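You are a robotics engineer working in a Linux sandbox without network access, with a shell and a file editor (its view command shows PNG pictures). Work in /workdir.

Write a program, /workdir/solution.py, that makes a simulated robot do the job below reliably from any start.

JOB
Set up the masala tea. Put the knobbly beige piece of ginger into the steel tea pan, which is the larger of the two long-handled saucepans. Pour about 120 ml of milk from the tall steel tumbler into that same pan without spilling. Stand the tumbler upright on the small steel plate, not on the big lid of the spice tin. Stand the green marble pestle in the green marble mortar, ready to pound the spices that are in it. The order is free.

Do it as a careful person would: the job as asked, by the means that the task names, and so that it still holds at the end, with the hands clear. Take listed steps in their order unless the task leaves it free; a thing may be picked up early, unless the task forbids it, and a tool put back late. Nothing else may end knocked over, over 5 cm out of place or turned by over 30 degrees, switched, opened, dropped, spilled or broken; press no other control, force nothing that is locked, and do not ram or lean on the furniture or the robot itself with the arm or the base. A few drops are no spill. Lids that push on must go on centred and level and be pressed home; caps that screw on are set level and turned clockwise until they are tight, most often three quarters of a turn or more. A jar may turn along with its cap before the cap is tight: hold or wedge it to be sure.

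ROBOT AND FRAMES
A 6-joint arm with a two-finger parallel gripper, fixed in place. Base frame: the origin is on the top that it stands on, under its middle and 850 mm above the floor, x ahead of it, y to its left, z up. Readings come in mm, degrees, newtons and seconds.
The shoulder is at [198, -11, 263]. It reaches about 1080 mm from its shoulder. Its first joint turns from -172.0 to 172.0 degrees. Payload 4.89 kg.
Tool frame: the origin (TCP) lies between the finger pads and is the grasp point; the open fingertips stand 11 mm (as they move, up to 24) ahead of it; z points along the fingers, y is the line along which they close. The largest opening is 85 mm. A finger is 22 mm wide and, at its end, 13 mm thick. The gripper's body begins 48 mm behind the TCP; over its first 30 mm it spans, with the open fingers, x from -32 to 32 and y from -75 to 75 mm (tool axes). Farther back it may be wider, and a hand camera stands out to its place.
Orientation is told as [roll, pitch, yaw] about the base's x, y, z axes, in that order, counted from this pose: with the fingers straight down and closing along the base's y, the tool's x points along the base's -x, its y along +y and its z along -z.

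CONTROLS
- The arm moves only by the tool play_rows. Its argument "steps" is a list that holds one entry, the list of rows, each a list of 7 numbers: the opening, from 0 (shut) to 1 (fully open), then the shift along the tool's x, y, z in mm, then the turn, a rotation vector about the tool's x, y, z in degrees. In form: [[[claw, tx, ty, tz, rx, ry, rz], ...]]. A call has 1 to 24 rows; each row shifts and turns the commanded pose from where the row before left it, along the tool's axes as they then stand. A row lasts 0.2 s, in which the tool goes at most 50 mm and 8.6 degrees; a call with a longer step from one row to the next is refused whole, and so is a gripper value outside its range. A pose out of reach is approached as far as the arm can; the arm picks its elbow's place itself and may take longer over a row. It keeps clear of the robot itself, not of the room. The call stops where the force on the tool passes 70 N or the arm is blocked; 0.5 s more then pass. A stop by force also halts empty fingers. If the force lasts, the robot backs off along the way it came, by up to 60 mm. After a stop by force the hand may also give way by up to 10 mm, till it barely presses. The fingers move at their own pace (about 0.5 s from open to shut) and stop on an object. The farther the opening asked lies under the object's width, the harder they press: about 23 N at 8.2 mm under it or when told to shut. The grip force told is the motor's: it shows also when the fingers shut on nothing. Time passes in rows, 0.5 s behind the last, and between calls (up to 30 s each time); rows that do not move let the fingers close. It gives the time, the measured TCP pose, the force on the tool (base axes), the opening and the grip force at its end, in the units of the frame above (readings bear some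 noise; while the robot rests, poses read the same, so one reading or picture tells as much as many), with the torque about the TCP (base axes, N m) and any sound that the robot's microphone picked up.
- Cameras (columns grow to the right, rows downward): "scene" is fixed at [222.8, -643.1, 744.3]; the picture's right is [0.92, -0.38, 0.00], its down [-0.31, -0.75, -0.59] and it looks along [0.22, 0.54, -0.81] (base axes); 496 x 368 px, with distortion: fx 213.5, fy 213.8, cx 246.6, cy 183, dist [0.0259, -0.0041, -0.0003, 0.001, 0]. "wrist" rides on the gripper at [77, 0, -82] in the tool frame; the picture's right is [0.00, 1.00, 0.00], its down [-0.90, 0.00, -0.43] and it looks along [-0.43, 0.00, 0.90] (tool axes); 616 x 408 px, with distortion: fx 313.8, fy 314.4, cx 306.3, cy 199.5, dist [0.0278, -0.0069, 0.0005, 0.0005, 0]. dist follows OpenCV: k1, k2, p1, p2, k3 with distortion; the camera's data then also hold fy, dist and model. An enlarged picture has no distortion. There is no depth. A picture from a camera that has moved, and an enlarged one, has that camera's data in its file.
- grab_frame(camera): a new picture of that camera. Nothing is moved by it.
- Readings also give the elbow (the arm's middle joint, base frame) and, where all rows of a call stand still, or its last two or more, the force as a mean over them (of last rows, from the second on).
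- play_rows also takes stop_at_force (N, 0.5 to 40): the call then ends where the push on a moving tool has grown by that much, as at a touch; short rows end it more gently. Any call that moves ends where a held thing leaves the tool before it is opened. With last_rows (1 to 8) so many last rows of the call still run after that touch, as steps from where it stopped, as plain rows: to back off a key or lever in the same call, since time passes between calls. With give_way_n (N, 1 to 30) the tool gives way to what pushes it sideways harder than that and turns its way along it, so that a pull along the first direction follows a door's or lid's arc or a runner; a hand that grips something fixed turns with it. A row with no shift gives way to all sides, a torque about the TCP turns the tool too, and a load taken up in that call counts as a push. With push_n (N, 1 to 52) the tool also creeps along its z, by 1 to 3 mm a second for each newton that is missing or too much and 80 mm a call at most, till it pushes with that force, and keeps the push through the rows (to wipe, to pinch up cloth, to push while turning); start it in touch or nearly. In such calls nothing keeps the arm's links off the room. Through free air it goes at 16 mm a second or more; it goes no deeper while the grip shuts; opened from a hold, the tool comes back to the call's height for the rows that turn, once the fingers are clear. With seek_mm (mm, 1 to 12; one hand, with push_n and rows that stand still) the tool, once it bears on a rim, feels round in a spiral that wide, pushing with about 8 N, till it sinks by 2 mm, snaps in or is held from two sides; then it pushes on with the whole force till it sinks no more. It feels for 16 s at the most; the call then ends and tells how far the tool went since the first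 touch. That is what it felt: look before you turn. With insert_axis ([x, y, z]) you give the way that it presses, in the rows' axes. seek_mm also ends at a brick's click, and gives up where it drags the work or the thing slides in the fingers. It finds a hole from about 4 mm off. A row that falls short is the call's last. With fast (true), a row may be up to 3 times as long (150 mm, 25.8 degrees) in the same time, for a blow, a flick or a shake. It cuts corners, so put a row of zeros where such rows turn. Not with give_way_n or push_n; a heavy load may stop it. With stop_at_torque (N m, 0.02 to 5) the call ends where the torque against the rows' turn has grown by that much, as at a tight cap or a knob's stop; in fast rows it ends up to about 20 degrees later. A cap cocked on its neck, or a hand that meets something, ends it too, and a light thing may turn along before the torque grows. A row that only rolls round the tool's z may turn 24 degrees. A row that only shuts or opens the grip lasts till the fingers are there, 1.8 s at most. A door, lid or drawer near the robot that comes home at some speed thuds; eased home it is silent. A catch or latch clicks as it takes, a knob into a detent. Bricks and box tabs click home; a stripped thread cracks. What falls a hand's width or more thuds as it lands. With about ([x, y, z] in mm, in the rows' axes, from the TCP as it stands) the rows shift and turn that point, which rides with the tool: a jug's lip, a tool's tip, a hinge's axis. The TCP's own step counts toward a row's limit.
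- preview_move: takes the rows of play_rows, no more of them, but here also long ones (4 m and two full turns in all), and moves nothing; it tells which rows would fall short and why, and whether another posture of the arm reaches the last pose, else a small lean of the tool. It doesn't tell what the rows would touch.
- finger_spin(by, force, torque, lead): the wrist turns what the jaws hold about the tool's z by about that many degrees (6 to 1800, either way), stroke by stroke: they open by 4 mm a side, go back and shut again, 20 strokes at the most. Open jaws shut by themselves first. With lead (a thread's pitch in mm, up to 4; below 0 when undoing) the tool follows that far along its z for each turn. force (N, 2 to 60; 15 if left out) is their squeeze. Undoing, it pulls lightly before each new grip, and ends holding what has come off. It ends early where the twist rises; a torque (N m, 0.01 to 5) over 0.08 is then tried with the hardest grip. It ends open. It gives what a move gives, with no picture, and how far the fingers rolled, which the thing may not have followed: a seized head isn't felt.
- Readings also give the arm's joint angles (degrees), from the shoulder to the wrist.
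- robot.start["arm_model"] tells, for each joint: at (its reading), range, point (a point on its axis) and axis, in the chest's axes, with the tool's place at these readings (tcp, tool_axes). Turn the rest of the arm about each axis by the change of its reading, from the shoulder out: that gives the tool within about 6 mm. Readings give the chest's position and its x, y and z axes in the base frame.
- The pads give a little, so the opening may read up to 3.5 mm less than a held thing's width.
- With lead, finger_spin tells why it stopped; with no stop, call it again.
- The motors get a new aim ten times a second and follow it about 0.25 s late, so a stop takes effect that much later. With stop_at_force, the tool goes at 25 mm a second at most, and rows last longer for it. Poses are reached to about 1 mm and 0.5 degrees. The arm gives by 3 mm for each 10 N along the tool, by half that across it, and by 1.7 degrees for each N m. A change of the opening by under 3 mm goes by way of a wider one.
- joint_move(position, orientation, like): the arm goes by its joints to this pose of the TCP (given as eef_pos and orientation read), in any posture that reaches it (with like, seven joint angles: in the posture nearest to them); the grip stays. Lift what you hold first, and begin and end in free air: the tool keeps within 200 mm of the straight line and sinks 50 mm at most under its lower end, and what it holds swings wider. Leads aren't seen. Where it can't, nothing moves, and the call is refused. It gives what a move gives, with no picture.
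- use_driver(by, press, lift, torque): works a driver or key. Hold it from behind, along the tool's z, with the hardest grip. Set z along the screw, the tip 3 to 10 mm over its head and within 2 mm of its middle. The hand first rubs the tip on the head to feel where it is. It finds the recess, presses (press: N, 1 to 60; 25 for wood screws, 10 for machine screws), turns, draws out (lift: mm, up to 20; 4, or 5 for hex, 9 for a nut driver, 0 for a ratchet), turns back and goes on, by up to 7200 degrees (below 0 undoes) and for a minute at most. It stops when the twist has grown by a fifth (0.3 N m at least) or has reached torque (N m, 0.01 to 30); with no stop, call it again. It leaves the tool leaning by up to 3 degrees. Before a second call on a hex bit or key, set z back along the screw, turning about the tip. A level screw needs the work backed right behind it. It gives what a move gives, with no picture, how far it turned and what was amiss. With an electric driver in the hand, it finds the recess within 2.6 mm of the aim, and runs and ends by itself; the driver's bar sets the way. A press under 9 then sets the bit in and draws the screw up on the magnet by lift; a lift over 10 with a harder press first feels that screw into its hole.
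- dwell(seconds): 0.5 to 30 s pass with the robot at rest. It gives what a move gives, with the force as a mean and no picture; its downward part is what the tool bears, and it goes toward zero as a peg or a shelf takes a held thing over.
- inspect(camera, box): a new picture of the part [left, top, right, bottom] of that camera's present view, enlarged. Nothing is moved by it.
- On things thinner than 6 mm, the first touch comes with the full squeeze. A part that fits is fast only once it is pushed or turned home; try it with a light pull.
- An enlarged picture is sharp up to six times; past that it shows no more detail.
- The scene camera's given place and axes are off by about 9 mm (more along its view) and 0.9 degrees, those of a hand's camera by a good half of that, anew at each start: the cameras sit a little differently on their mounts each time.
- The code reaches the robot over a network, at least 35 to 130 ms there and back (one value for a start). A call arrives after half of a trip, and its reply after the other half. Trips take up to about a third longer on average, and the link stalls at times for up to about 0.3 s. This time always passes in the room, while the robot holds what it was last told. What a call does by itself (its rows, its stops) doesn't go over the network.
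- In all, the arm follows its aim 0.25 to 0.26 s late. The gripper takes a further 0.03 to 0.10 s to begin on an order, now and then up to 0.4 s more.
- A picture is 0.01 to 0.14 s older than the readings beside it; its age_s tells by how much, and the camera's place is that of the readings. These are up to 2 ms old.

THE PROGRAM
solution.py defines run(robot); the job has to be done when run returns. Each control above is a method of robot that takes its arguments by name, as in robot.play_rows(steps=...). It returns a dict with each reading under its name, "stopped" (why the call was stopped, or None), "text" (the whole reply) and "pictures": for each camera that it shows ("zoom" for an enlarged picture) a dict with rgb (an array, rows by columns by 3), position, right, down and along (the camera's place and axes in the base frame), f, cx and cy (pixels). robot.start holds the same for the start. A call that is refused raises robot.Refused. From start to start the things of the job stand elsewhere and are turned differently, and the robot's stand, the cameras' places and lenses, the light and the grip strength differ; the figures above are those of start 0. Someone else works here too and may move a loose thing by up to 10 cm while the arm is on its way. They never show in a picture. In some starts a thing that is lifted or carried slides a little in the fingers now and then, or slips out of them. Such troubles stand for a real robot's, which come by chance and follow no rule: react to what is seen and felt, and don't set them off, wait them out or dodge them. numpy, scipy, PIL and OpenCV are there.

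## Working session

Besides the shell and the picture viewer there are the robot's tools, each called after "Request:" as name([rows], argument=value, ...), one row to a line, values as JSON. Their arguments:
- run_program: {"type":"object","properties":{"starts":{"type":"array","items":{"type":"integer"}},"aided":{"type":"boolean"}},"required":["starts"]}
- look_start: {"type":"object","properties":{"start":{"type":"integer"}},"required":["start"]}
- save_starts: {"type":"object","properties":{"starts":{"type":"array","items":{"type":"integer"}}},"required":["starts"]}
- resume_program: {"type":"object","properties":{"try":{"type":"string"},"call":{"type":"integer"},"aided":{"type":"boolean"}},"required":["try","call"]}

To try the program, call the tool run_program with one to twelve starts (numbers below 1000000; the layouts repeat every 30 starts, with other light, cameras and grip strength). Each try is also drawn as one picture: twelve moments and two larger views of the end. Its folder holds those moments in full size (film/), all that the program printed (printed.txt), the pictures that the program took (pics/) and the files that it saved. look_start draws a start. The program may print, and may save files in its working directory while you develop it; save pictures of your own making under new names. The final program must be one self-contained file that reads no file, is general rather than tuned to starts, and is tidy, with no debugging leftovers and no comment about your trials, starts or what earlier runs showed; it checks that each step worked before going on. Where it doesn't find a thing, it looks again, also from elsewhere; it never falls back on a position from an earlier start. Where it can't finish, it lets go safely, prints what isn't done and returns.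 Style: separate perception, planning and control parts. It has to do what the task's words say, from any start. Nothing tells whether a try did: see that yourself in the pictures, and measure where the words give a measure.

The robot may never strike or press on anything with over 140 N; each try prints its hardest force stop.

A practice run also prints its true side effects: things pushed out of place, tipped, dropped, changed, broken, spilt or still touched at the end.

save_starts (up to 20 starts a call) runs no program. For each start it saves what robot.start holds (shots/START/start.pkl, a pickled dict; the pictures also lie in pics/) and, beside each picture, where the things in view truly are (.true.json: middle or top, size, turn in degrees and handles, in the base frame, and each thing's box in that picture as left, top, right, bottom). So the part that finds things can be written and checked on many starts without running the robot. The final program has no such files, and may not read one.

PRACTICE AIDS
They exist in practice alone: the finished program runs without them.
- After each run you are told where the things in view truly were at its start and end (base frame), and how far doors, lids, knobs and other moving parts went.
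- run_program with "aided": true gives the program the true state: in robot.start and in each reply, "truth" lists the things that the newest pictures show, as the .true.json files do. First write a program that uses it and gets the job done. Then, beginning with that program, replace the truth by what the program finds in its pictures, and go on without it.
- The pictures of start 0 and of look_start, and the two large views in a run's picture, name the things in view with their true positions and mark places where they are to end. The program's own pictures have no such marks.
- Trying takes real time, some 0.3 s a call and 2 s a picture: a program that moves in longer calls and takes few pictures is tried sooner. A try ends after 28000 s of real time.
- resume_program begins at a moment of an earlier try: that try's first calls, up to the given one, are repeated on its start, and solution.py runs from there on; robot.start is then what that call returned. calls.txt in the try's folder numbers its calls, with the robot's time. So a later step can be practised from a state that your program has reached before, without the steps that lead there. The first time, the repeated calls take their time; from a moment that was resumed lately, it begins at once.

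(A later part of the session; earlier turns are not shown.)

Request:
run_program(starts=[61,62,63,64,65,66,67,68,69,70,71,72])

```text
start 61: the program ran to its end; ended at 785 s after 338 calls; force stops 0; side effects: none; picture: runs/013_start61/film.png
truly, at the start (base frame, mm): ginger piece middle [616.0, -776.0, 7.0], turned -55.0 degrees; steel tea pan middle [772.0, -461.0, 176.0], turned 135.0 degrees; tall steel tumbler middle [374.0, -341.0, 53.0], turned -118.0 degrees; small steel plate middle [417.0, -154.0, 7.0], turned -178.0 degrees; marble pestle middle [364.0, -536.0, 15.0], turned 163.0 degrees; marble mortar middle [475.0, -442.0, 27.0], turned -31.0 degrees
truly, at the end (base frame, mm): steel tea pan middle [772.0, -461.0, 176.0], turned 135.0 degrees; tall steel tumbler middle [416.0, -152.0, 57.0], turned -104.0 degrees; small steel plate middle [417.0, -154.0, 7.0], turned -178.0 degrees; marble pestle middle [464.0, -457.0, 57.0], turned -119.0 degrees; marble mortar middle [475.0, -442.0, 27.0], turned -31.0 degrees; clove middle [460.0, -437.0, 20.0], turned 123.0 degrees; cardamom pod middle [468.0, -418.0, 23.0], turned -168.0 degrees; peppercorn middle [485.0, -290.0, 6.0], turned -143.0 degrees; small steel cup middle [481.0, -276.0, 15.0], turned -45.0 degrees; peppercorn middle [473.0, -276.0, 6.0], turned 64.0 degrees; peppercorn middle [483.0, -279.0, 6.0], turned -45.0 degrees; peppercorn middle [482.0, -270.0, 6.0], turned -16.0 degrees; peppercorn middle [475.0, -264.0, 6.0], turned 113.0 degrees; peppercorn middle [485.0, -263.0, 6.0], turned -41.0 degrees; left burner knob middle [692.0, -628.0, 56.0], turned to 0.0 degrees (shut 0.0, open 165.0); cardamom cup middle [540.0, -68.0, 23.0], turned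 -45.0 degrees
truly, parts that move: left burner knob turns from 0 (shut) to 165 (open) degrees: 0 at the start, 0 to 0 on the way, 0 at the end; right burner knob turns from 0 (shut) to 165 (open) degrees: 0 at the start, 0 to 0 on the way, 0 at the end
calls 338 pics 55 cpu 72 t 785.0

start 62: the program ran to its end; ended at 1127 s after 472 calls; force stops 0; side effects: none; picture: runs/013_start62/film.png
truly, at the start (base frame, mm): ginger piece middle [492.0, -609.0, 7.0], turned -59.0 degrees; steel tea pan middle [772.0, -461.0, 176.0], turned 135.0 degrees; tall steel tumbler middle [207.0, -289.0, 53.0], turned -143.0 degrees; small steel plate middle [443.0, -141.0, 7.0], turned -139.0 degrees; marble pestle middle [513.0, -455.0, 15.0], turned -125.0 degrees; marble mortar middle [439.0, -382.0, 27.0], turned 141.0 degrees
truly, at the end (base frame, mm): steel tea pan middle [772.0, -461.0, 176.0], turned 135.0 degrees; tall steel tumbler middle [207.0, -289.0, 53.0], turned -143.0 degrees; small steel plate middle [443.0, -141.0, 7.0], turned -139.0 degrees; marble pestle middle [433.0, -395.0, 56.0], turned -120.0 degrees; marble mortar middle [439.0, -382.0, 27.0], turned 141.0 degrees; clove middle [459.0, -382.0, 20.0], turned -82.0 degrees; left burner knob middle [692.0, -628.0, 56.0], turned to 0.0 degrees (shut 0.0, open 165.0); small steel cup middle [481.0, -276.0, 15.0], turned -45.0 degrees
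truly, parts that move: left burner knob turns from 0 (shut) to 165 (open) degrees: 0 at the start, 0 to 0 on the way, 0 at the end; right burner knob turns from 0 (shut) to 165 (open) degrees: 0 at the start, 0 to 0 on the way, 0 at the end; left pantry cupboard door turns from 0 (shut) to 108 (open) degrees: 0 at the start, 0 to 0 on the way, 0 at the end
Not done: pouring the milk, as the arm was stopped on its way.
Not done: standing the tumbler on the plate, as the arm was stopped on its way.
Not done: standing the pestle in the mortar, as the pestle is not seen.
calls 472 pics 92 cpu 380 t 1126.6

start 63: the program ran to its end; ended at 524 s after 218 calls; force stops 0; side effects: none; picture: runs/013_start63/film.png
truly, at the start (base frame, mm): ginger piece middle [638.0, -692.0, 7.0], turned 7.0 degrees; steel tea pan middle [772.0, -461.0, 176.0], turned 135.0 degrees; tall steel tumbler middle [323.0, -256.0, 53.0], turned 129.0 degrees; small steel plate middle [295.0, -90.0, 7.0], turned 60.0 degrees; marble pestle middle [562.0, -513.0, 15.0], turned -89.0 degrees; marble mortar middle [497.0, -493.0, 27.0], turned -45.0 degrees
truly, at the end (base frame, mm): steel tea pan middle [772.0, -461.0, 176.0], turned 135.0 degrees; tall steel tumbler middle [296.0, -94.0, 57.0], turned 152.0 degrees; small steel plate middle [295.0, -90.0, 7.0], turned 60.0 degrees; marble pestle middle [492.0, -509.0, 56.0], turned -110.0 degrees; marble mortar middle [496.0, -493.0, 27.0], turned -47.0 degrees; clove middle [481.0, -496.0, 19.0], turned 88.0 degrees; clove middle [485.0, -489.0, 19.0], turned 110.0 degrees; cardamom pod middle [491.0, -468.0, 23.0], turned 174.0 degrees; left burner knob middle [692.0, -628.0, 56.0], turned to 0.0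 degrees (shut 0.0, open 165.0); small steel cup middle [481.0, -276.0, 15.0], turned -45.0 degrees; left pan support middle [830.0, -514.0, 103.0], turned -47.0 degrees
truly, parts that move: left burner knob turns from 0 (shut) to 165 (open) degrees: 0 at the start, 0 to 0 on the way, 0 at the end; right burner knob turns from 0 (shut) to 165 (open) degrees: 0 at the start, 0 to 0 on the way, 0 at the end; left pantry cupboard door turns from 0 (shut) to 108 (open) degrees: 0 at the start, 0 to 0 on the way, 0 at the end
calls 218 pics 43 cpu 56 t 523.9

start 64: the program ran to its end; ended at 623 s after 259 calls; force stops 0; side effects: none; picture: runs/013_start64/film.png
truly, at the start (base frame, mm): ginger piece middle [598.0, -48.0, 7.0], turned 108.0 degrees; steel tea pan middle [872.0, 220.0, 176.0], turned 180.0 degrees; tall steel tumbler middle [366.0, 12.0, 53.0], turned -38.0 degrees; small steel plate middle [260.0, 202.0, 7.0], turned 100.0 degrees; marble pestle middle [760.0, 35.0, 15.0], turned -44.0 degrees; marble mortar middle [725.0, -111.0, 27.0], turned -83.0 degrees
truly, at the end (base frame, mm): steel tea pan middle [872.0, 220.0, 176.0], turned -180.0 degrees; tall steel tumbler middle [260.0, 197.0, 57.0], turned 9.0 degrees; small steel plate middle [260.0, 202.0, 7.0], turned 100.0 degrees; marble pestle middle [711.0, -103.0, 56.0], turned 144.0 degrees; marble mortar middle [725.0, -111.0, 27.0], turned -83.0 degrees; clove middle [705.0, -117.0, 21.0], turned -8.0 degrees; clove middle [712.0, -106.0, 19.0], turned 62.0 degrees; left burner knob middle [933.0, 45.0, 56.0], turned to 0.0 degrees (shut 0.0, open 165.0); small steel cup middle [535.0, 145.0, 15.0], turned 0.0 degrees
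truly, parts that move: left burner knob turns from 0 (shut) to 165 (open) degrees: 0 at the start, 0 to 0 on the way, 0 at the end; right burner knob turns from 0 (shut) to 165 (open) degrees: 0 at the start, 0 to 0 on the way, 0 at the end; right crockery cupboard door turns from 0 (shut) to 108 (open) degrees: 0 at the start, 0 to 0 on the way, 0 at the end
calls 259 pics 42 cpu 58 t 622.4

start 65: the program ran to its end; ended at 876 s after 447 calls; force stops 0; side effects: harm booked: bruised (cardamom, law chai: 0.0 to 0.0001); picture: runs/013_start65/film.png
truly, at the start (base frame, mm): ginger piece middle [680.0, -769.0, 7.0], turned 54.0 degrees; steel tea pan middle [772.0, -461.0, 176.0], turned 135.0 degrees; tall steel tumbler middle [180.0, -290.0, 53.0], turned -136.0 degrees; small steel plate middle [409.0, -185.0, 7.0], turned 135.0 degrees; marble pestle middle [441.0, -576.0, 15.0], turned 154.0 degrees; marble mortar middle [516.0, -458.0, 27.0], turned 40.0 degrees
truly, at the end (base frame, mm): ginger piece middle [739.0, -828.0, 7.0], turned -159.0 degrees; steel tea pan middle [772.0, -461.0, 176.0], turned 135.0 degrees; tall steel tumbler middle [180.0, -290.0, 53.0], turned -136.0 degrees; small steel plate middle [409.0, -185.0, 7.0], turned 135.0 degrees; marble pestle middle [507.0, -470.0, 56.0], turned -114.0 degrees; marble mortar middle [516.0, -458.0, 27.0], turned 40.0 degrees; cardamom pod middle [500.0, -448.0, 21.0], turned -2.0 degrees; cardamom pod middle [499.0, -463.0, 21.0], turned -116.0 degrees; small steel cup middle [481.0, -276.0, 15.0], turned -45.0 degrees; peppercorn middle [482.0, -270.0, 6.0], turned -16.0 degrees; peppercorn middle [494.0, -271.0, 6.0], turned -88.0 degrees; peppercorn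 middle [485.0, -263.0, 6.0], turned -41.0 degrees; left burner knob middle [692.0, -628.0, 56.0], turned to 0.0 degrees (shut 0.0, open 165.0); left pan support middle [830.0, -514.0, 103.0], turned -47.0 degrees; cardamom cup middle [540.0, -68.0, 23.0], turned -45.0 degrees; cloves cup middle [604.0, -85.0, 23.0], turned -45.0 degrees
truly, parts that move: left burner knob turns from 0 (shut) to 165 (open) degrees: 0 at the start, 0 to 0 on the way, 0 at the end; right burner knob turns from 0 (shut) to 165 (open) degrees: 0 at the start, 0 to 0 on the way, 0 at the end; left pantry cupboard door turns from 0 (shut) to 108 (open) degrees: 0 at the start, 0 to 0 on the way, 0 at the end
Not done: putting the ginger into the pan, as the ginger is not in the hand.
Not done: pouring the milk, as the arm was stopped on its way.
Not done: standing the tumbler on the plate, as the arm was stopped on its way.
calls 447 pics 79 cpu 121 t 876.0

start 66: the program ran to its end; ended at 704 s after 281 calls; force stops 0; side effects: none; picture: runs/013_start66/film.png
truly, at the start (base frame, mm): ginger piece middle [663.0, 61.0, 7.0], turned 22.0 degrees; steel tea pan middle [872.0, 220.0, 176.0], turned 180.0 degrees; tall steel tumbler middle [350.0, -55.0, 53.0], turned 116.0 degrees; small steel plate middle [360.0, 122.0, 7.0], turned 138.0 degrees; marble pestle middle [760.0, 35.0, 15.0], turned -44.0 degrees; marble mortar middle [688.0, -99.0, 27.0], turned -59.0 degrees
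truly, at the end (base frame, mm): steel tea pan middle [872.0, 220.0, 176.0], turned -180.0 degrees; tall steel tumbler middle [360.0, 120.0, 57.0], turned 105.0 degrees; small steel plate middle [360.0, 122.0, 7.0], turned 138.0 degrees; marble pestle middle [689.0, -112.0, 55.0], turned -86.0 degrees; marble mortar middle [688.0, -99.0, 27.0], turned -59.0 degrees; cardamom pod middle [665.0, -87.0, 24.0], turned -114.0 degrees; clove middle [669.0, -96.0, 20.0], turned 113.0 degrees; clove middle [668.0, -103.0, 20.0], turned 122.0 degrees; cardamom pod middle [672.0, -87.0, 21.0], turned -73.0 degrees; clove middle [673.0, -112.0, 20.0], turned 15.0 degrees; rice grain middle [666.0, 109.0, 1.0], turned -144.0 degrees; small steel cup middle [535.0, 145.0, 15.0], turned 0.0 degrees; left burner knob middle [933.0, 45.0, 56.0], turned to 0.0 degrees (shut 0.0, open 165.0)
truly, parts that move: left burner knob turns from 0 (shut) to 165 (open) degrees: 0 at the start, 0 to 0 on the way, 0 at the end; right burner knob turns from 0 (shut) to 165 (open) degrees: 0 at the start, 0 to 0 on the way, 0 at the end
calls 281 pics 48 cpu 86 t 704.3

start 67: the program ran to its end; ended at 506 s after 206 calls; force stops 0; side effects: none; picture: runs/013_start67/film.png
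truly, at the start (base frame, mm): ginger piece middle [463.0, -644.0, 7.0], turned 80.0 degrees; steel tea pan middle [772.0, -461.0, 176.0], turned 135.0 degrees; tall steel tumbler middle [366.0, -345.0, 53.0], turned -179.0 degrees; small steel plate middle [306.0, -118.0, 7.0], turned 178.0 degrees; marble pestle middle [562.0, -513.0, 15.0], turned -89.0 degrees; marble mortar middle [497.0, -493.0, 27.0], turned -45.0 degrees
truly, at the end (base frame, mm): steel tea pan middle [772.0, -461.0, 176.0], turned 135.0 degrees; tall steel tumbler middle [305.0, -121.0, 57.0], turned -136.0 degrees; small steel plate middle [306.0, -118.0, 7.0], turned 178.0 degrees; marble pestle middle [498.0, -492.0, 68.0], turned -26.0 degrees; marble mortar middle [497.0, -493.0, 27.0], turned -45.0 degrees; cardamom pod middle [481.0, -491.0, 20.0], turned -54.0 degrees; clove middle [474.0, -483.0, 22.0], turned 56.0 degrees; clove middle [511.0, -509.0, 21.0], turned 119.0 degrees; cardamom pod middle [496.0, -473.0, 21.0], turned 162.0 degrees; left burner knob middle [692.0, -628.0, 56.0], turned to 0.0 degrees (shut 0.0, open 165.0); small steel cup middle [481.0, -276.0, 15.0], turned -45.0 degrees; left pan support middle [830.0, -514.0, 103.0], turned -47.0 degrees
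truly, parts that move: left burner knob turns from 0 (shut) to 165 (open) degrees: 0 at the start, 0 to 0 on the way, 0 at the end; right burner knob turns from 0 (shut) to 165 (open) degrees: 0 at the start, 0 to 0 on the way, 0 at the end; left pantry cupboard door turns from 0 (shut) to 108 (open) degrees: 0 at the start, 0 to 0 on the way, 0 at the end
calls 206 pics 39 cpu 52 t 505.8

start 68: the program ran to its end; ended at 705 s after 314 calls; force stops 0; side effects: none; picture: runs/013_start68/film.png
truly, at the start (base frame, mm): ginger piece middle [476.0, -651.0, 7.0], turned -71.0 degrees; steel tea pan middle [772.0, -461.0, 176.0], turned 135.0 degrees; tall steel tumbler middle [357.0, -363.0, 53.0], turned 58.0 degrees; small steel plate middle [405.0, -118.0, 7.0], turned 138.0 degrees; marble pestle middle [562.0, -513.0, 15.0], turned -89.0 degrees; marble mortar middle [497.0, -493.0, 27.0], turned -45.0 degrees
truly, at the end (base frame, mm): steel tea pan middle [772.0, -461.0, 176.0], turned 135.0 degrees; tall steel tumbler middle [405.0, -118.0, 57.0], turned 87.0 degrees; small steel plate middle [405.0, -118.0, 7.0], turned 138.0 degrees; marble pestle middle [556.0, -598.0, 15.0], turned -88.0 degrees; marble mortar middle [497.0, -493.0, 27.0], turned -45.0 degrees; left burner knob middle [692.0, -628.0, 56.0], turned to 0.0 degrees (shut 0.0, open 165.0); clove middle [485.0, -509.0, 20.0], turned 30.0 degrees; clove middle [509.0, -499.0, 19.0], turned 129.0 degrees; clove middle [484.0, -495.0, 19.0], turned 87.0 degrees; cardamom pod middle [503.0, -485.0, 20.0], turned -95.0 degrees; clove middle [487.0, -487.0, 19.0], turned 112.0 degrees; cardamom pod middle [489.0, -478.0, 20.0], turned 157.0 degrees; left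 pan support middle [830.0, -514.0, 103.0], turned -47.0 degrees; gas stove middle [922.0, -626.0, 56.0], turned -47.0 degrees; small steel cup middle [481.0, -276.0, 15.0], turned -45.0 degrees
truly, parts that move: left burner knob turns from 0 (shut) to 165 (open) degrees: 0 at the start, 0 to 0 on the way, 0 at the end; right burner knob turns from 0 (shut) to 165 (open) degrees: 0 at the start, 0 to 0 on the way, 0 at the end; left pantry cupboard door turns from 0 (shut) to 108 (open) degrees: 0 at the start, 0 to 0 on the way, 0 at the end
Not done: standing the pestle in the mortar, as there is no clear way.
calls 314 pics 59 cpu 89 t 704.9

start 69: the program ran to its end; ended at 310 s after 174 calls; force stops 0; side effects: none; picture: runs/013_start69/film.png
truly, at the start (base frame, mm): ginger piece middle [469.0, -398.0, 7.0], turned 176.0 degrees; steel tea pan middle [737.0, -425.0, 176.0], turned 135.0 degrees; tall steel tumbler middle [262.0, -318.0, 53.0], turned -160.0 degrees; small steel plate middle [343.0, -104.0, 7.0], turned 62.0 degrees; marble pestle middle [463.0, -574.0, 15.0], turned -70.0 degrees; marble mortar middle [380.0, -447.0, 27.0], turned -45.0 degrees
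truly, at the end (base frame, mm): steel tea pan middle [737.0, -425.0, 176.0], turned 135.0 degrees; tall steel tumbler middle [262.0, -318.0, 53.0], turned -160.0 degrees; small steel plate middle [343.0, -104.0, 7.0], turned 62.0 degrees; marble pestle middle [463.0, -574.0, 15.0], turned -70.0 degrees; marble mortar middle [380.0, -447.0, 27.0], turned -45.0 degrees
truly, parts that move: left burner knob turns from 0 (shut) to 165 (open) degrees: 0 at the start, 0 to 0 on the way, 0 at the end; right burner knob turns from 0 (shut) to 165 (open) degrees: 0 at the start, 0 to 0 on the way, 0 at the end
Not done: pouring the milk, as the arm was stopped on its way.
Not done: standing the tumbler on the plate, as the arm was stopped on its way.
Not done: standing the pestle in the mortar, as the arm was stopped on its way.
calls 174 pics 27 cpu 48 t 310.1

start 70: the program ran to its end; ended at 833 s after 313 calls; force stops 0; side effects: none; picture: runs/013_start70/film.png
truly, at the start (base frame, mm): ginger piece middle [850.0, -45.0, 7.0], turned -152.0 degrees; steel tea pan middle [872.0, 220.0, 176.0], turned 180.0 degrees; tall steel tumbler middle [344.0, -70.0, 53.0], turned 113.0 degrees; small steel plate middle [239.0, 234.0, 7.0], turned 107.0 degrees; marble pestle middle [760.0, 35.0, 15.0], turned -44.0 degrees; marble mortar middle [640.0, -7.0, 27.0], turned -171.0 degrees; small steel cup middle [535.0, 145.0, 15.0], turned 0.0 degrees
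truly, at the end (base frame, mm): steel tea pan middle [872.0, 220.0, 176.0], turned -180.0 degrees; tall steel tumbler middle [242.0, 235.0, 57.0], turned 165.0 degrees; small steel plate middle [239.0, 234.0, 7.0], turned 107.0 degrees; marble pestle middle [656.0, -11.0, 56.0], turned -8.0 degrees; marble mortar middle [640.0, -7.0, 27.0], turned -171.0 degrees; clove middle [613.0, -17.0, 25.0], turned -10.0 degrees; cardamom pod middle [657.0, -20.0, 21.0], turned 27.0 degrees; cardamom pod middle [644.0, -22.0, 20.0], turned 144.0 degrees; peppercorn middle [548.0, 138.0, 6.0], turned -98.0 degrees; small steel cup middle [535.0, 145.0, 15.0], turned 0.0 degrees; peppercorn middle [539.0, 144.0, 6.0], turned 0.0 degrees; peppercorn middle [534.0, 141.0, 6.0], turned 74.0 degrees; peppercorn middle [530.0, 139.0, 6.0], turned 109.0 degrees; peppercorn middle [544.0, 149.0, 6.0], turned -98.0 degrees; peppercorn middle [531.0, 150.0, 6.0], turned 29.0 degrees; peppercorn middle [522.0, 149.0, 6.0], turned 158.0 degrees
truly, parts that move: left burner knob turns from 0 (shut) to 165 (open) degrees: 0 at the start, 0 to 0 on the way, 0 at the end; right burner knob turns from 0 (shut) to 165 (open) degrees: 0 at the start, 0 to 0 on the way, 0 at the end; left pantry cupboard door turns from 0 (shut) to 108 (open) degrees: 0 at the start, 0 to 0 on the way, 0 at the end
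Not done: standing the pestle in the mortar, as the pestle is not seen.
calls 313 pics 67 cpu 193 t 832.7

start 71: the program ran to its end; ended at 750 s after 358 calls; force stops 0; side effects: harm booked: bruised (cardamom, law chai: 0.0 to 0.0009); picture: runs/013_start71/film.png
truly, at the start (base frame, mm): ginger piece middle [360.0, -491.0, 7.0], turned -73.0 degrees; steel tea pan middle [772.0, -461.0, 176.0], turned 135.0 degrees; tall steel tumbler middle [269.0, -370.0, 53.0], turned 71.0 degrees; small steel plate middle [361.0, -116.0, 7.0], turned 3.0 degrees; marble pestle middle [426.0, -571.0, 15.0], turned -70.0 degrees; marble mortar middle [453.0, -459.0, 27.0], turned -45.0 degrees
truly, at the end (base frame, mm): ginger piece middle [847.0, -509.0, 134.0], turned 118.0 degrees; steel tea pan middle [772.0, -461.0, 176.0], turned 135.0 degrees; tall steel tumbler middle [360.0, -117.0, 57.0], turned 117.0 degrees; small steel plate middle [361.0, -116.0, 7.0], turned 3.0 degrees; marble pestle middle [448.0, -475.0, 57.0], turned -127.0 degrees; marble mortar middle [453.0, -459.0, 27.0], turned -45.0 degrees; clove middle [439.0, -466.0, 20.0], turned 15.0 degrees; clove middle [440.0, -450.0, 20.0], turned 61.0 degrees; clove middle [446.0, -445.0, 20.0], turned 125.0 degrees; cardamom pod middle [449.0, -439.0, 21.0], turned 165.0 degrees; peppercorn middle [485.0, -290.0, 6.0], turned -143.0 degrees; small steel cup middle [481.0, -276.0, 15.0], turned -45.0 degrees; peppercorn middle [473.0, -276.0, 6.0], turned 64.0 degrees; peppercorn middle [483.0, -279.0, 6.0], turned -45.0 degrees; peppercorn middle [490.0, -279.0, 6.0], turned -143.0 degrees; peppercorn middle [482.0, -270.0, 6.0], turned -16.0 degrees
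truly, parts that move: left burner knob turns from 0 (shut) to 165 (open) degrees: 0 at the start, 0 to 0 on the way, 0 at the end; right burner knob turns from 0 (shut) to 165 (open) degrees: 0 at the start, 0 to 0 on the way, 0 at the end; right crockery cupboard door turns from 0 (shut) to 108 (open) degrees: 0 at the start, 0 to 0 on the way, 0 at the end
calls 358 pics 51 cpu 89 t 749.8

start 72: the program ran to its end; ended at 896 s after 373 calls; force stops 0; side effects: none; picture: runs/013_start72/film.png
truly, at the start (base frame, mm): ginger piece middle [1056.0, -35.0, 7.0], turned -60.0 degrees; steel tea pan middle [872.0, 220.0, 176.0], turned 180.0 degrees; tall steel tumbler middle [354.0, 35.0, 53.0], turned 106.0 degrees; small steel plate middle [342.0, 174.0, 7.0], turned -14.0 degrees; marble pestle middle [740.0, -129.0, 15.0], turned 22.0 degrees; marble mortar middle [682.0, 6.0, 27.0], turned 143.0 degrees; cardamom cup middle [430.0, 334.0, 23.0], turned 0.0 degrees; cumin cup middle [372.0, 367.0, 23.0], turned 0.0 degrees; cardamom pod middle [429.0, 319.0, 11.0], turned 1.0 degrees; cardamom pod middle [431.0, 328.0, 11.0], turned 175.0 degrees; cardamom pod middle [429.0, 337.0, 11.0], turned 4.0 degrees; cloves cup middle [488.0, 367.0, 23.0], turned 0.0 degrees; cardamom pod middle [431.0, 348.0, 11.0], turned 178.0 degrees; black pepper cup middle [430.0, 400.0, 23.0], turned 0.0 degrees; round spice tin middle [430.0, 400.0, 29.0], turned 0.0 degrees; cinnamon cup middle [372.0, 433.0, 23.0], turned 0.0 degrees
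truly, at the end (base frame, mm): steel tea pan middle [872.0, 220.0, 176.0], turned -180.0 degrees; tall steel tumbler middle [342.0, 169.0, 57.0], turned 124.0 degrees; small steel plate middle [342.0, 174.0, 7.0], turned -14.0 degrees; marble pestle middle [667.0, 6.0, 56.0], turned -176.0 degrees; marble mortar middle [682.0, 6.0, 27.0], turned 143.0 degrees; clove middle [662.0, 12.0, 20.0], turned -55.0 degrees; rice grain middle [666.0, 109.0, 1.0], turned -144.0 degrees; small steel cup middle [535.0, 145.0, 15.0], turned 0.0 degrees; left burner knob middle [933.0, 45.0, 56.0], turned to 0.0 degrees (shut 0.0, open 165.0); left pan support middle [951.0, 223.0, 103.0], turned -2.0 degrees; cardamom cup middle [430.0, 334.0, 23.0], turned 0.0 degrees; cloves cup middle [488.0, 367.0, 23.0], turned 0.0 degrees
truly, parts that move: left burner knob turns from 0 (shut) to 165 (open) degrees: 0 at the start, 0 to 0 on the way, 0 at the end; right burner knob turns from 0 (shut) to 165 (open) degrees: 0 at the start, 0 to 0 on the way, 0 at the end; left pantry cupboard door turns from 0 (shut) to 108 (open) degrees: 0 at the start, 0 to 0 on the way, 0 at the end
Not done: standing the pestle in the mortar, as the pestle is not seen.
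calls 373 pics 71 cpu 214 t 895.6
```

```bash
cd /workdir; for s in 61 63 64; do echo == $s; cut -c1-210 runs/013_start$s/dbg.txt | grep -v "confirm .* True"; done
```

```text
== 61
[22] survey dir-44.9 -147 h136 mortar [ 474.5 -443.2]; pan [ 827.5 -517. ]; tin [587.3 -22.3]; tumbler [ 374.1 -343. ]; plate [ 417.5 -156. ]; cup [ 481.  -277.1]; pestle [ 358.9 -534.9] 163; ginger [ 614.9 -77
[32] miss [2.6 0.2] [ 597.1 -747.9   94.4  122.6  -24.1]
[41] take ginger [ 611.2 -770.9   28.   122.7  -24. ] w19.5 hold foot[ 3.  -0.8 21.7] up65.9
[42] STOP t: 88.7
eef_pos: [578.3, -644.2, 142.6]
orientation: [0.1, -18.3, -80.9]
wrist_force: [-0.6, 0.0, 2.4]
ft_torque: [0.07, 0.05, -0.02]
width: 0.0
gripper_force: 26.9
joint angles: [-58.5, 48.4, 0.0, 72.6, 138.1, 96.7, 21.3]
elbow: [232.7, -266.5, 544.2]
joints allow a turn about the tool's z of: [150
[42] SOUND 0.0001], [-0.0003, 1.0, -0.0002], [-0.0001, 0.0002, 1.0]]
heard: thud
stopped in row 7: the held thing left the tool; the commanded pose is now the measured one
[43] TROUBLE in go the arm was stopped on its way [ 577.3 -644.8  140.6   98.9  -18.2] 0.0 stopped in row 7: the held thing left the tool; the commanded pose is now the measured one
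[44] TROUBLE in check_grip the ginger is not in the hand [ 577.3 -644.8  140.6   98.9  -18.2] 0.0 stopped in row 7: the held thing left the tool; the commanded pose is now the measured one
[59] survey dir-44.9 -147 h135 mortar [ 474.4 -443.2]; pan [ 827.1 -517.2]; tin [481.2 157.8]; tumbler [ 373.8 -342.4]; plate [ 417.4 -156.4]; cup [ 480.8 -277.2]; pestle [ 364.3 -536. ] 162; ginger [ 625.  -76
[69] miss [2.6 0.3] [ 591.4 -753.9   94.3  162.2  -23.9]
[78] take ginger [ 623.5 -762.3   28.   162.1  -24. ] w26.4 hold foot[ 3.9  0.1 21.4] up66.2
[94] ginger_in_pan True
[102] miss [3.1 0.3] [ 332.6 -462.5  454.5   45.2   25.3]
[106] miss [4.9 0.2] [ 650.1 -479.4  437.7  155.1    7.6]
[110] miss [2.9 0.5] [ 499.6 -436.9  252.5   75.4   23.8]
[113] survey dir-44.9 -147 h136 mortar [ 474.5 -443.1]; pan [ 827.3 -517.1]; tumbler [ 374.  -342.8]; plate [ 417.2 -156.2]; cup [ 480.8 -277.1]; pestle [ 358.7 -534.6] 163
[115] miss [3.1 0.3] [ 337.2 -341.4  236.8   -4.5   25.3]
[124] miss [2.9 0.3] [ 372.2 -342.6   69.8   42.    79.8]
[128] take tumbler [ 371.  -345.3   70.    42.    80. ] w72.0 hold foot[-69.3   0.2  17.4] up79.8
[131] find_held_tumbler hold foot[-69.1   0.   18.1] up79.9 0.82 pic25
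[131] take_tumbler milk 212
[133] find_held_tumbler hold foot[-69.1   0.   18.1] up79.9 0.82 pic26
[139] find_held_tumbler hold foot[-69.    0.   18.3] up79.5 0.81 pic28
[143] find_held_tumbler hold foot[-69.3   0.   18.3] up79.5 0.85 pic29
[150] pour_once asked 120 lag 2.0 tilt 67.0 got 97 total 97
[152] find_held_tumbler hold foot[-66.8   0.   24.7] up75.9 0.89 pic30
[159] find_held_tumbler hold foot[-67.    0.   24.9] up75.6 0.83 pic32
[161] miss [3.1 0.3] [ 767.3 -488.4  300.4  -23.7   47.7]
[164] find_held_tumbler hold foot[-67.2   0.   25.3] up75.7 0.75 pic33
[172] pour_once asked 23 lag 4.7 tilt 69.7 got 29 total 126
[174] miss [5.5 0.2] [ 308.6 -314.8  116.4   56.1   47.6]
[178] miss [2.6 0.6] [ 411.1 -165.5  120.    60.4   75.4]
[180] find_held_tumbler hold foot[-58.7   0.   31.4] up70.9 0.92 pic35
[182] miss [2.5 0.5] [ 411.  -164.    83.7   60.5   71. ]
[184] touch_down 3.90 [ 415.5 -152.8]
[187] miss [2.5 0.5] [ 366.1 -243.9  101.1   61.    70.9]
[187] stand_tumbler True
[193] tumbler_on_plate True
[201] miss [3.2 0.6] [ 650.6 -480.2  440.7  155.3    8. ]
[205] miss [3.3 0.5] [ 498.2 -437.4  251.7   75.6   24.2]
[207] miss [4.6 0.5] [ 514.4 -544.4  426.2   -4.5   40.4]
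[209] survey dir-44.9 -147 h136 mortar [ 474.4 -443.2]; pan [ 827.1 -517. ]; tumbler [ 416.  -153.7]; plate [ 417.1 -155.9]; cup [ 480.8 -277.1]; pestle [ 358.3 -535.1] 163
[211] miss [5.7 0.6] [ 320.1 -528.6  148.9   -3.9   25.4]
[216] miss [3.8 0.6] [ 294.4 -516.9   83.1  -16.9   41.9]
[225] take pestle [ 340.  -529.3   27.2  -17.5   42. ] w29.6 hold foot[49.4  1.2 59.5] up-48.1
[227] find_held_pestle hold foot[51.4  1.2 52.2] up-61.8 0.07 pic44
[230] find_held_pestle hold foot[49.4  1.1 52.7] up-62.4 0.07 pic45
[232] miss [2.5 0.3] [ 433.7 -441.9  210.5  111.9  -28.8]
[235] find_held_pestle hold foot[49.4  1.2 57.8] up-49.4 0.38 pic46
[240] touch_down 22.42 [ 484.7 -447.2]
[243] touch_down 22.12 [ 482.1 -448.2]
[246] touch_down 22.22 [ 478.4 -444.6]
[249] touch_down 22.12 [ 474.9 -442.1]
[252] touch_down 21.87 [ 473.9 -444.8]
[257] touch_down 26.52 [ 463.  -434.2]
[260] touch_down 25.53 [ 464.5 -437.2]
[263] touch_down 24.60 [ 469.8 -438.2]
[266] touch_down 22.06 [ 472.9 -442.2]
[269] touch_down 21.96 [ 476.8 -442.4]
[274] touch_down 25.42 [ 466.5 -453.9]
[277] touch_down 25.18 [ 469.9 -449. ]
[280] touch_down 24.04 [ 470.3 -445.9]
[283] touch_down 21.74 [ 473.1 -446.6]
[286] touch_down 21.94 [ 472.9 -442.8]
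[291] touch_down 26.00 [ 480.1 -431.5]
[294] touch_down 25.60 [ 478.  -433.6]
[297] touch_down 23.70 [ 477.  -438.9]
[300] touch_down 22.60 [ 476.3 -440. ]
[303] touch_down 21.76 [ 475.1 -441.9]
[303] bed_pestle True
[313] find_pestle_in_mortar [ 459.5 -468.8   66.2] az-124 el51 0.27 pic48
[313] pestle_lean None
[313] TROUBLE in stand_pestle the pestle is not seen standing in the mortar [ 412.5 -560.5  138.2   62.5   70.7] 85.1 stopped in row 3: the force on the tool changed by as much as was asked; the commanded pose 
[317] miss [3.6 0.4] [ 555.4 -246.3  453.7  165.4   25.7]
[321] miss [3.5 0.4] [ 372.2 -490.7  452.6   75.3   25.8]
[330] find_pestle_in_mortar [ 464.1 -459.6   60.8] az-118 el39 0.28 pic52
[330] find_pestle_in_mortar [ 447.7 -438.9   58.5] az-167 el35 0.59 pic52
[330] survey dir-44.9 -147 h135 mortar [ 474.1 -443.2]; pan [ 827.4 -517. ]; tin [480.8 157.8]; tumbler [ 414.7 -153.2]; plate [ 417.3 -156.5]; cup [ 480.7 -277.2]; pestle [ 452. -479.] 0
[332] miss [2.7 0.4] [ 444.2 -456.4  184.9   26.    25.6]
[336] miss [2.6 0.6] [ 401.1 -451.8  194.8    6.5   40.5]
[338] find_pestle_in_mortar [ 464.1 -458.7   60.2] az-120 el38 0.10 pic54
[338] pestle_lean 51.90
== 63
[21] survey dir-44.8 -146 h136 mortar [ 498.1 -493.5]; pan [ 828.8 -516.5]; tin [480.7 160.6]; tumbler [ 323.4 -256.5]; plate [296.3 -91. ]; cup [ 482.2 -276. ]; pestle [ 566.4 -515.1] -90; ginger [ 638.7 -691.
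[38] take ginger [ 634.8 -693.    27.4 -173.8  -12. ] w19.9 hold foot[ 1.1  0.2 20.8] up77.8
[55] ginger_in_pan True
[70] survey dir-44.8 -146 h136 mortar [ 498.1 -493.4]; pan [ 828.7 -516.1]; tumbler [ 323.3 -256.4]; plate [296.3 -91.5]; cup [ 481.8 -276.2]; pestle [ 566.2 -515.7] -90
[85] take tumbler [ 321.2 -260.8   70.    66.    80. ] w72.6 hold foot[-68.1  -0.2  16.4] up80.1
[88] find_held_tumbler hold foot[-68.5   0.   18.3] up80.4 0.86 pic18
[88] take_tumbler milk 198
[90] find_held_tumbler hold foot[-68.5   0.   18.3] up80.4 0.86 pic19
[96] find_held_tumbler hold foot[-68.4   0.   18.9] up79.8 0.85 pic21
[100] find_held_tumbler hold foot[-67.8   0.   18.9] up79.7 0.89 pic22
[107] pour_once asked 120 lag 2.0 tilt 69.2 got 122 total 122
[113] find_held_tumbler hold foot[-68.8   0.   20.2] up78.7 0.85 pic24
[116] touch_down 3.44 [296.6 -93.1]
[118] stand_tumbler True
[123] miss [2.6 0.1] [ 295.1 -127.8  383.1   90.2   25.5]
[125] tumbler_on_plate True
[141] survey dir-44.8 -146 h136 mortar [ 498.3 -493.4]; pan [ 828.5 -516. ]; tumbler [296.6 -95.3]; plate [296.5 -91.5]; cup [ 482.1 -276.2]; pestle [ 566.6 -513.8] 87
[143] miss [3.1 0.2] [ 530.6 -509.6  150.2   -4.7   25.7]
[145] confirm pestle False [ 566.6 -513.8   15.4] az87 el0 pic31
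[151] miss [2.7 0.5] [ 565.8 -593.4   91.9   89.9   28.4]
[161] miss [2.6 0.3] [ 565.1 -591.5   93.2   89.9   28.1]
[161] take pestle [ 563.7 -558.    28.4   90.1   28. ] w29.4 hold foot[76.  -0.7 57. ] up-61.6
[163] find_held_pestle hold foot[61.7 -0.3 52.5] up-84.4 0.11 pic34
[166] find_held_pestle hold foot[58.5 -0.4 78.7] up-62.6 0.20 pic35
[170] find_held_pestle hold foot[27.4 -0.1 89.4] up-36.4 0.61 pic36
[174] bed_pestle False
[177] find_held_pestle hold foot[42.8 -0.4 93.6] up-39.4 0.22 pic37
[180] find_held_pestle hold foot[28.  -0.1 88.8] up-37.8 0.59 pic38
[184] bed_pestle False
[187] find_held_pestle hold foot[44.1 -0.4 92.4] up-40.5 0.19 pic39
[191] find_held_pestle hold foot[ 21.6  -0.4 108.1] up-22.3 0.15 pic40
[196] touch_down 18.01 [ 484.1 -489.9]
[199] touch_down 17.81 [ 487.3 -490.9]
[202] touch_down 17.81 [ 491.2 -491.2]
[205] touch_down 17.47 [ 494.5 -491.8]
[208] touch_down 17.21 [ 495.8 -493.4]
[208] bed_pestle True
[218] find_pestle_in_mortar [ 490.1 -510.8   60.8] az-115 el39 0.24 pic42
[218] pestle_lean 50.83
== 64
[20] find_pestle_in_mortar [ 686.3 -112.5   69.2] az129 el62 0.65 pic5
[20] survey dir0.3 -148 h-179 mortar [ 724.5 -110.2]; pan [950.1 220.7]; tin [224.2 453.8]; tumbler [365.7  12.6]; plate [260.4 202.3]; cup [535.  145.7]; pestle [762.3  33.5] -43; ginger [598.3 -46.9]
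[22] miss [2.8 0.2] [923.5 196.5 343.5  39.7  25.7]
[37] take ginger [598.8 -46.5  25.6 103.    0. ] w20.7 hold foot[ 0.4 -0.1 18.4] up90.2
[52] ginger_in_pan True
[66] find_pestle_in_mortar [ 687.1 -111.5   69. ] az132 el61 0.52 pic15
[66] survey dir0.3 -148 h-179 mortar [ 724.5 -110.2]; pan [950.1 220.6]; tumbler [365.5  12.5]; plate [260.4 202.5]; cup [534.8 145.7]; pestle [761.8  34.2] -43
[76] miss [2.5 0.2] [367.9   5.9  68.2 107.9  79.8]
[80] take tumbler [367.3   7.6  70.  108.   80. ] w72.7 hold foot[-68.8   0.   17.3] up79.8
[83] find_held_tumbler hold foot[-68.8   0.   17.4] up79.7 0.91 pic18
[83] take_tumbler milk 201
[85] find_held_tumbler hold foot[-68.8   0.   17.4] up79.7 0.91 pic19
[91] find_held_tumbler hold foot[-67.6  -0.   22.3] up77.0 0.82 pic21
[95] find_held_tumbler hold foot[-68.1   0.   22.4] up77.0 0.84 pic22
[102] pour_once asked 120 lag 2.0 tilt 68.7 got 103 total 103
[104] find_held_tumbler hold foot[-66.3   0.   25.7] up75.3 0.86 pic23
[110] find_held_tumbler hold foot[-65.8   0.   26. ] up75.1 0.88 pic25
[114] find_held_tumbler hold foot[-65.9   0.   26.9] up74.3 0.78 pic26
[121] pour_once asked 17 lag 3.9 tilt 70.6 got 25 total 128
[126] miss [2.8 0.4] [267.2 199.4 119.9 144.   74.1]
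[128] find_held_tumbler hold foot[-65.    0.   27.8] up72.6 0.85 pic28
[131] touch_down 4.74 [261.1 199.5]
[133] stand_tumbler True
[139] tumbler_on_plate True
[145] miss [2.9 0.5] [560.1 -91.5 455.2  89.8  25.2]
[149] miss [3.1 0.2] [800.4 117.5 439.1 200.2   7.6]
[156] find_pestle_in_mortar [ 685.2 -110.3   69.3] az131 el63 0.63 pic34
[156] survey dir0.3 -148 h-179 mortar [ 724.4 -109.9]; pan [949.6 220.7]; tumbler [259.  197.5]; plate [260.2 202.1]; cup [534.9 145.6]; pestle [761.7  34.2] -43
[158] miss [3.6 0.4] [738.    9.5 148.9  40.4  25.3]
[171] take pestle [787.1   9.8  27.2 136.4  42. ] w28.0 hold foot[56.6  0.6 67.2] up-48.1
[173] find_held_pestle hold foot[55.1  0.6 68.2] up-50.3 0.07 pic37
[176] find_held_pestle hold foot[57.8  0.6 60.5] up-65.1 0.08 pic38
[179] find_held_pestle hold foot[56.4  0.6 63.7] up-61.4 0.28 pic39
[184] touch_down 21.21 [ 719.5 -121.7]
[187] touch_down 20.91 [ 719.9 -119.1]
[190] touch_down 20.71 [ 722.3 -115.8]
[193] touch_down 21.10 [ 725.3 -113. ]
[196] touch_down 20.66 [ 724.4 -110.6]
[201] touch_down 26.02 [ 734.2 -100.2]
[204] touch_down 24.17 [ 729.1 -105.2]
[207] touch_down 23.48 [ 728.4 -106.1]
[210] touch_down 21.75 [ 726.6 -110.3]
[213] touch_down 20.86 [ 724.1 -110.6]
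[218] touch_down 24.55 [ 714.9 -104. ]
[221] touch_down 23.86 [ 717.4 -105.5]
[224] touch_down 23.37 [ 721.4 -107.2]
[227] touch_down 21.74 [ 725.3 -110.6]
[230] touch_down 21.90 [ 726.9 -112. ]
[236] touch_down 24.07 [ 735.3 -116.3]
[239] touch_down 23.47 [ 732.1 -118.6]
[242] touch_down 22.32 [ 729.5 -114.2]
[245] touch_down 21.67 [ 727.3 -112.5]
[248] touch_down 20.62 [ 725.2 -111.1]
[248] bed_pestle True
[259] find_pestle_in_mortar [ 706.7 -105.5   64.5] az160 el47 0.21 pic41
[259] pestle_lean 43.04
```

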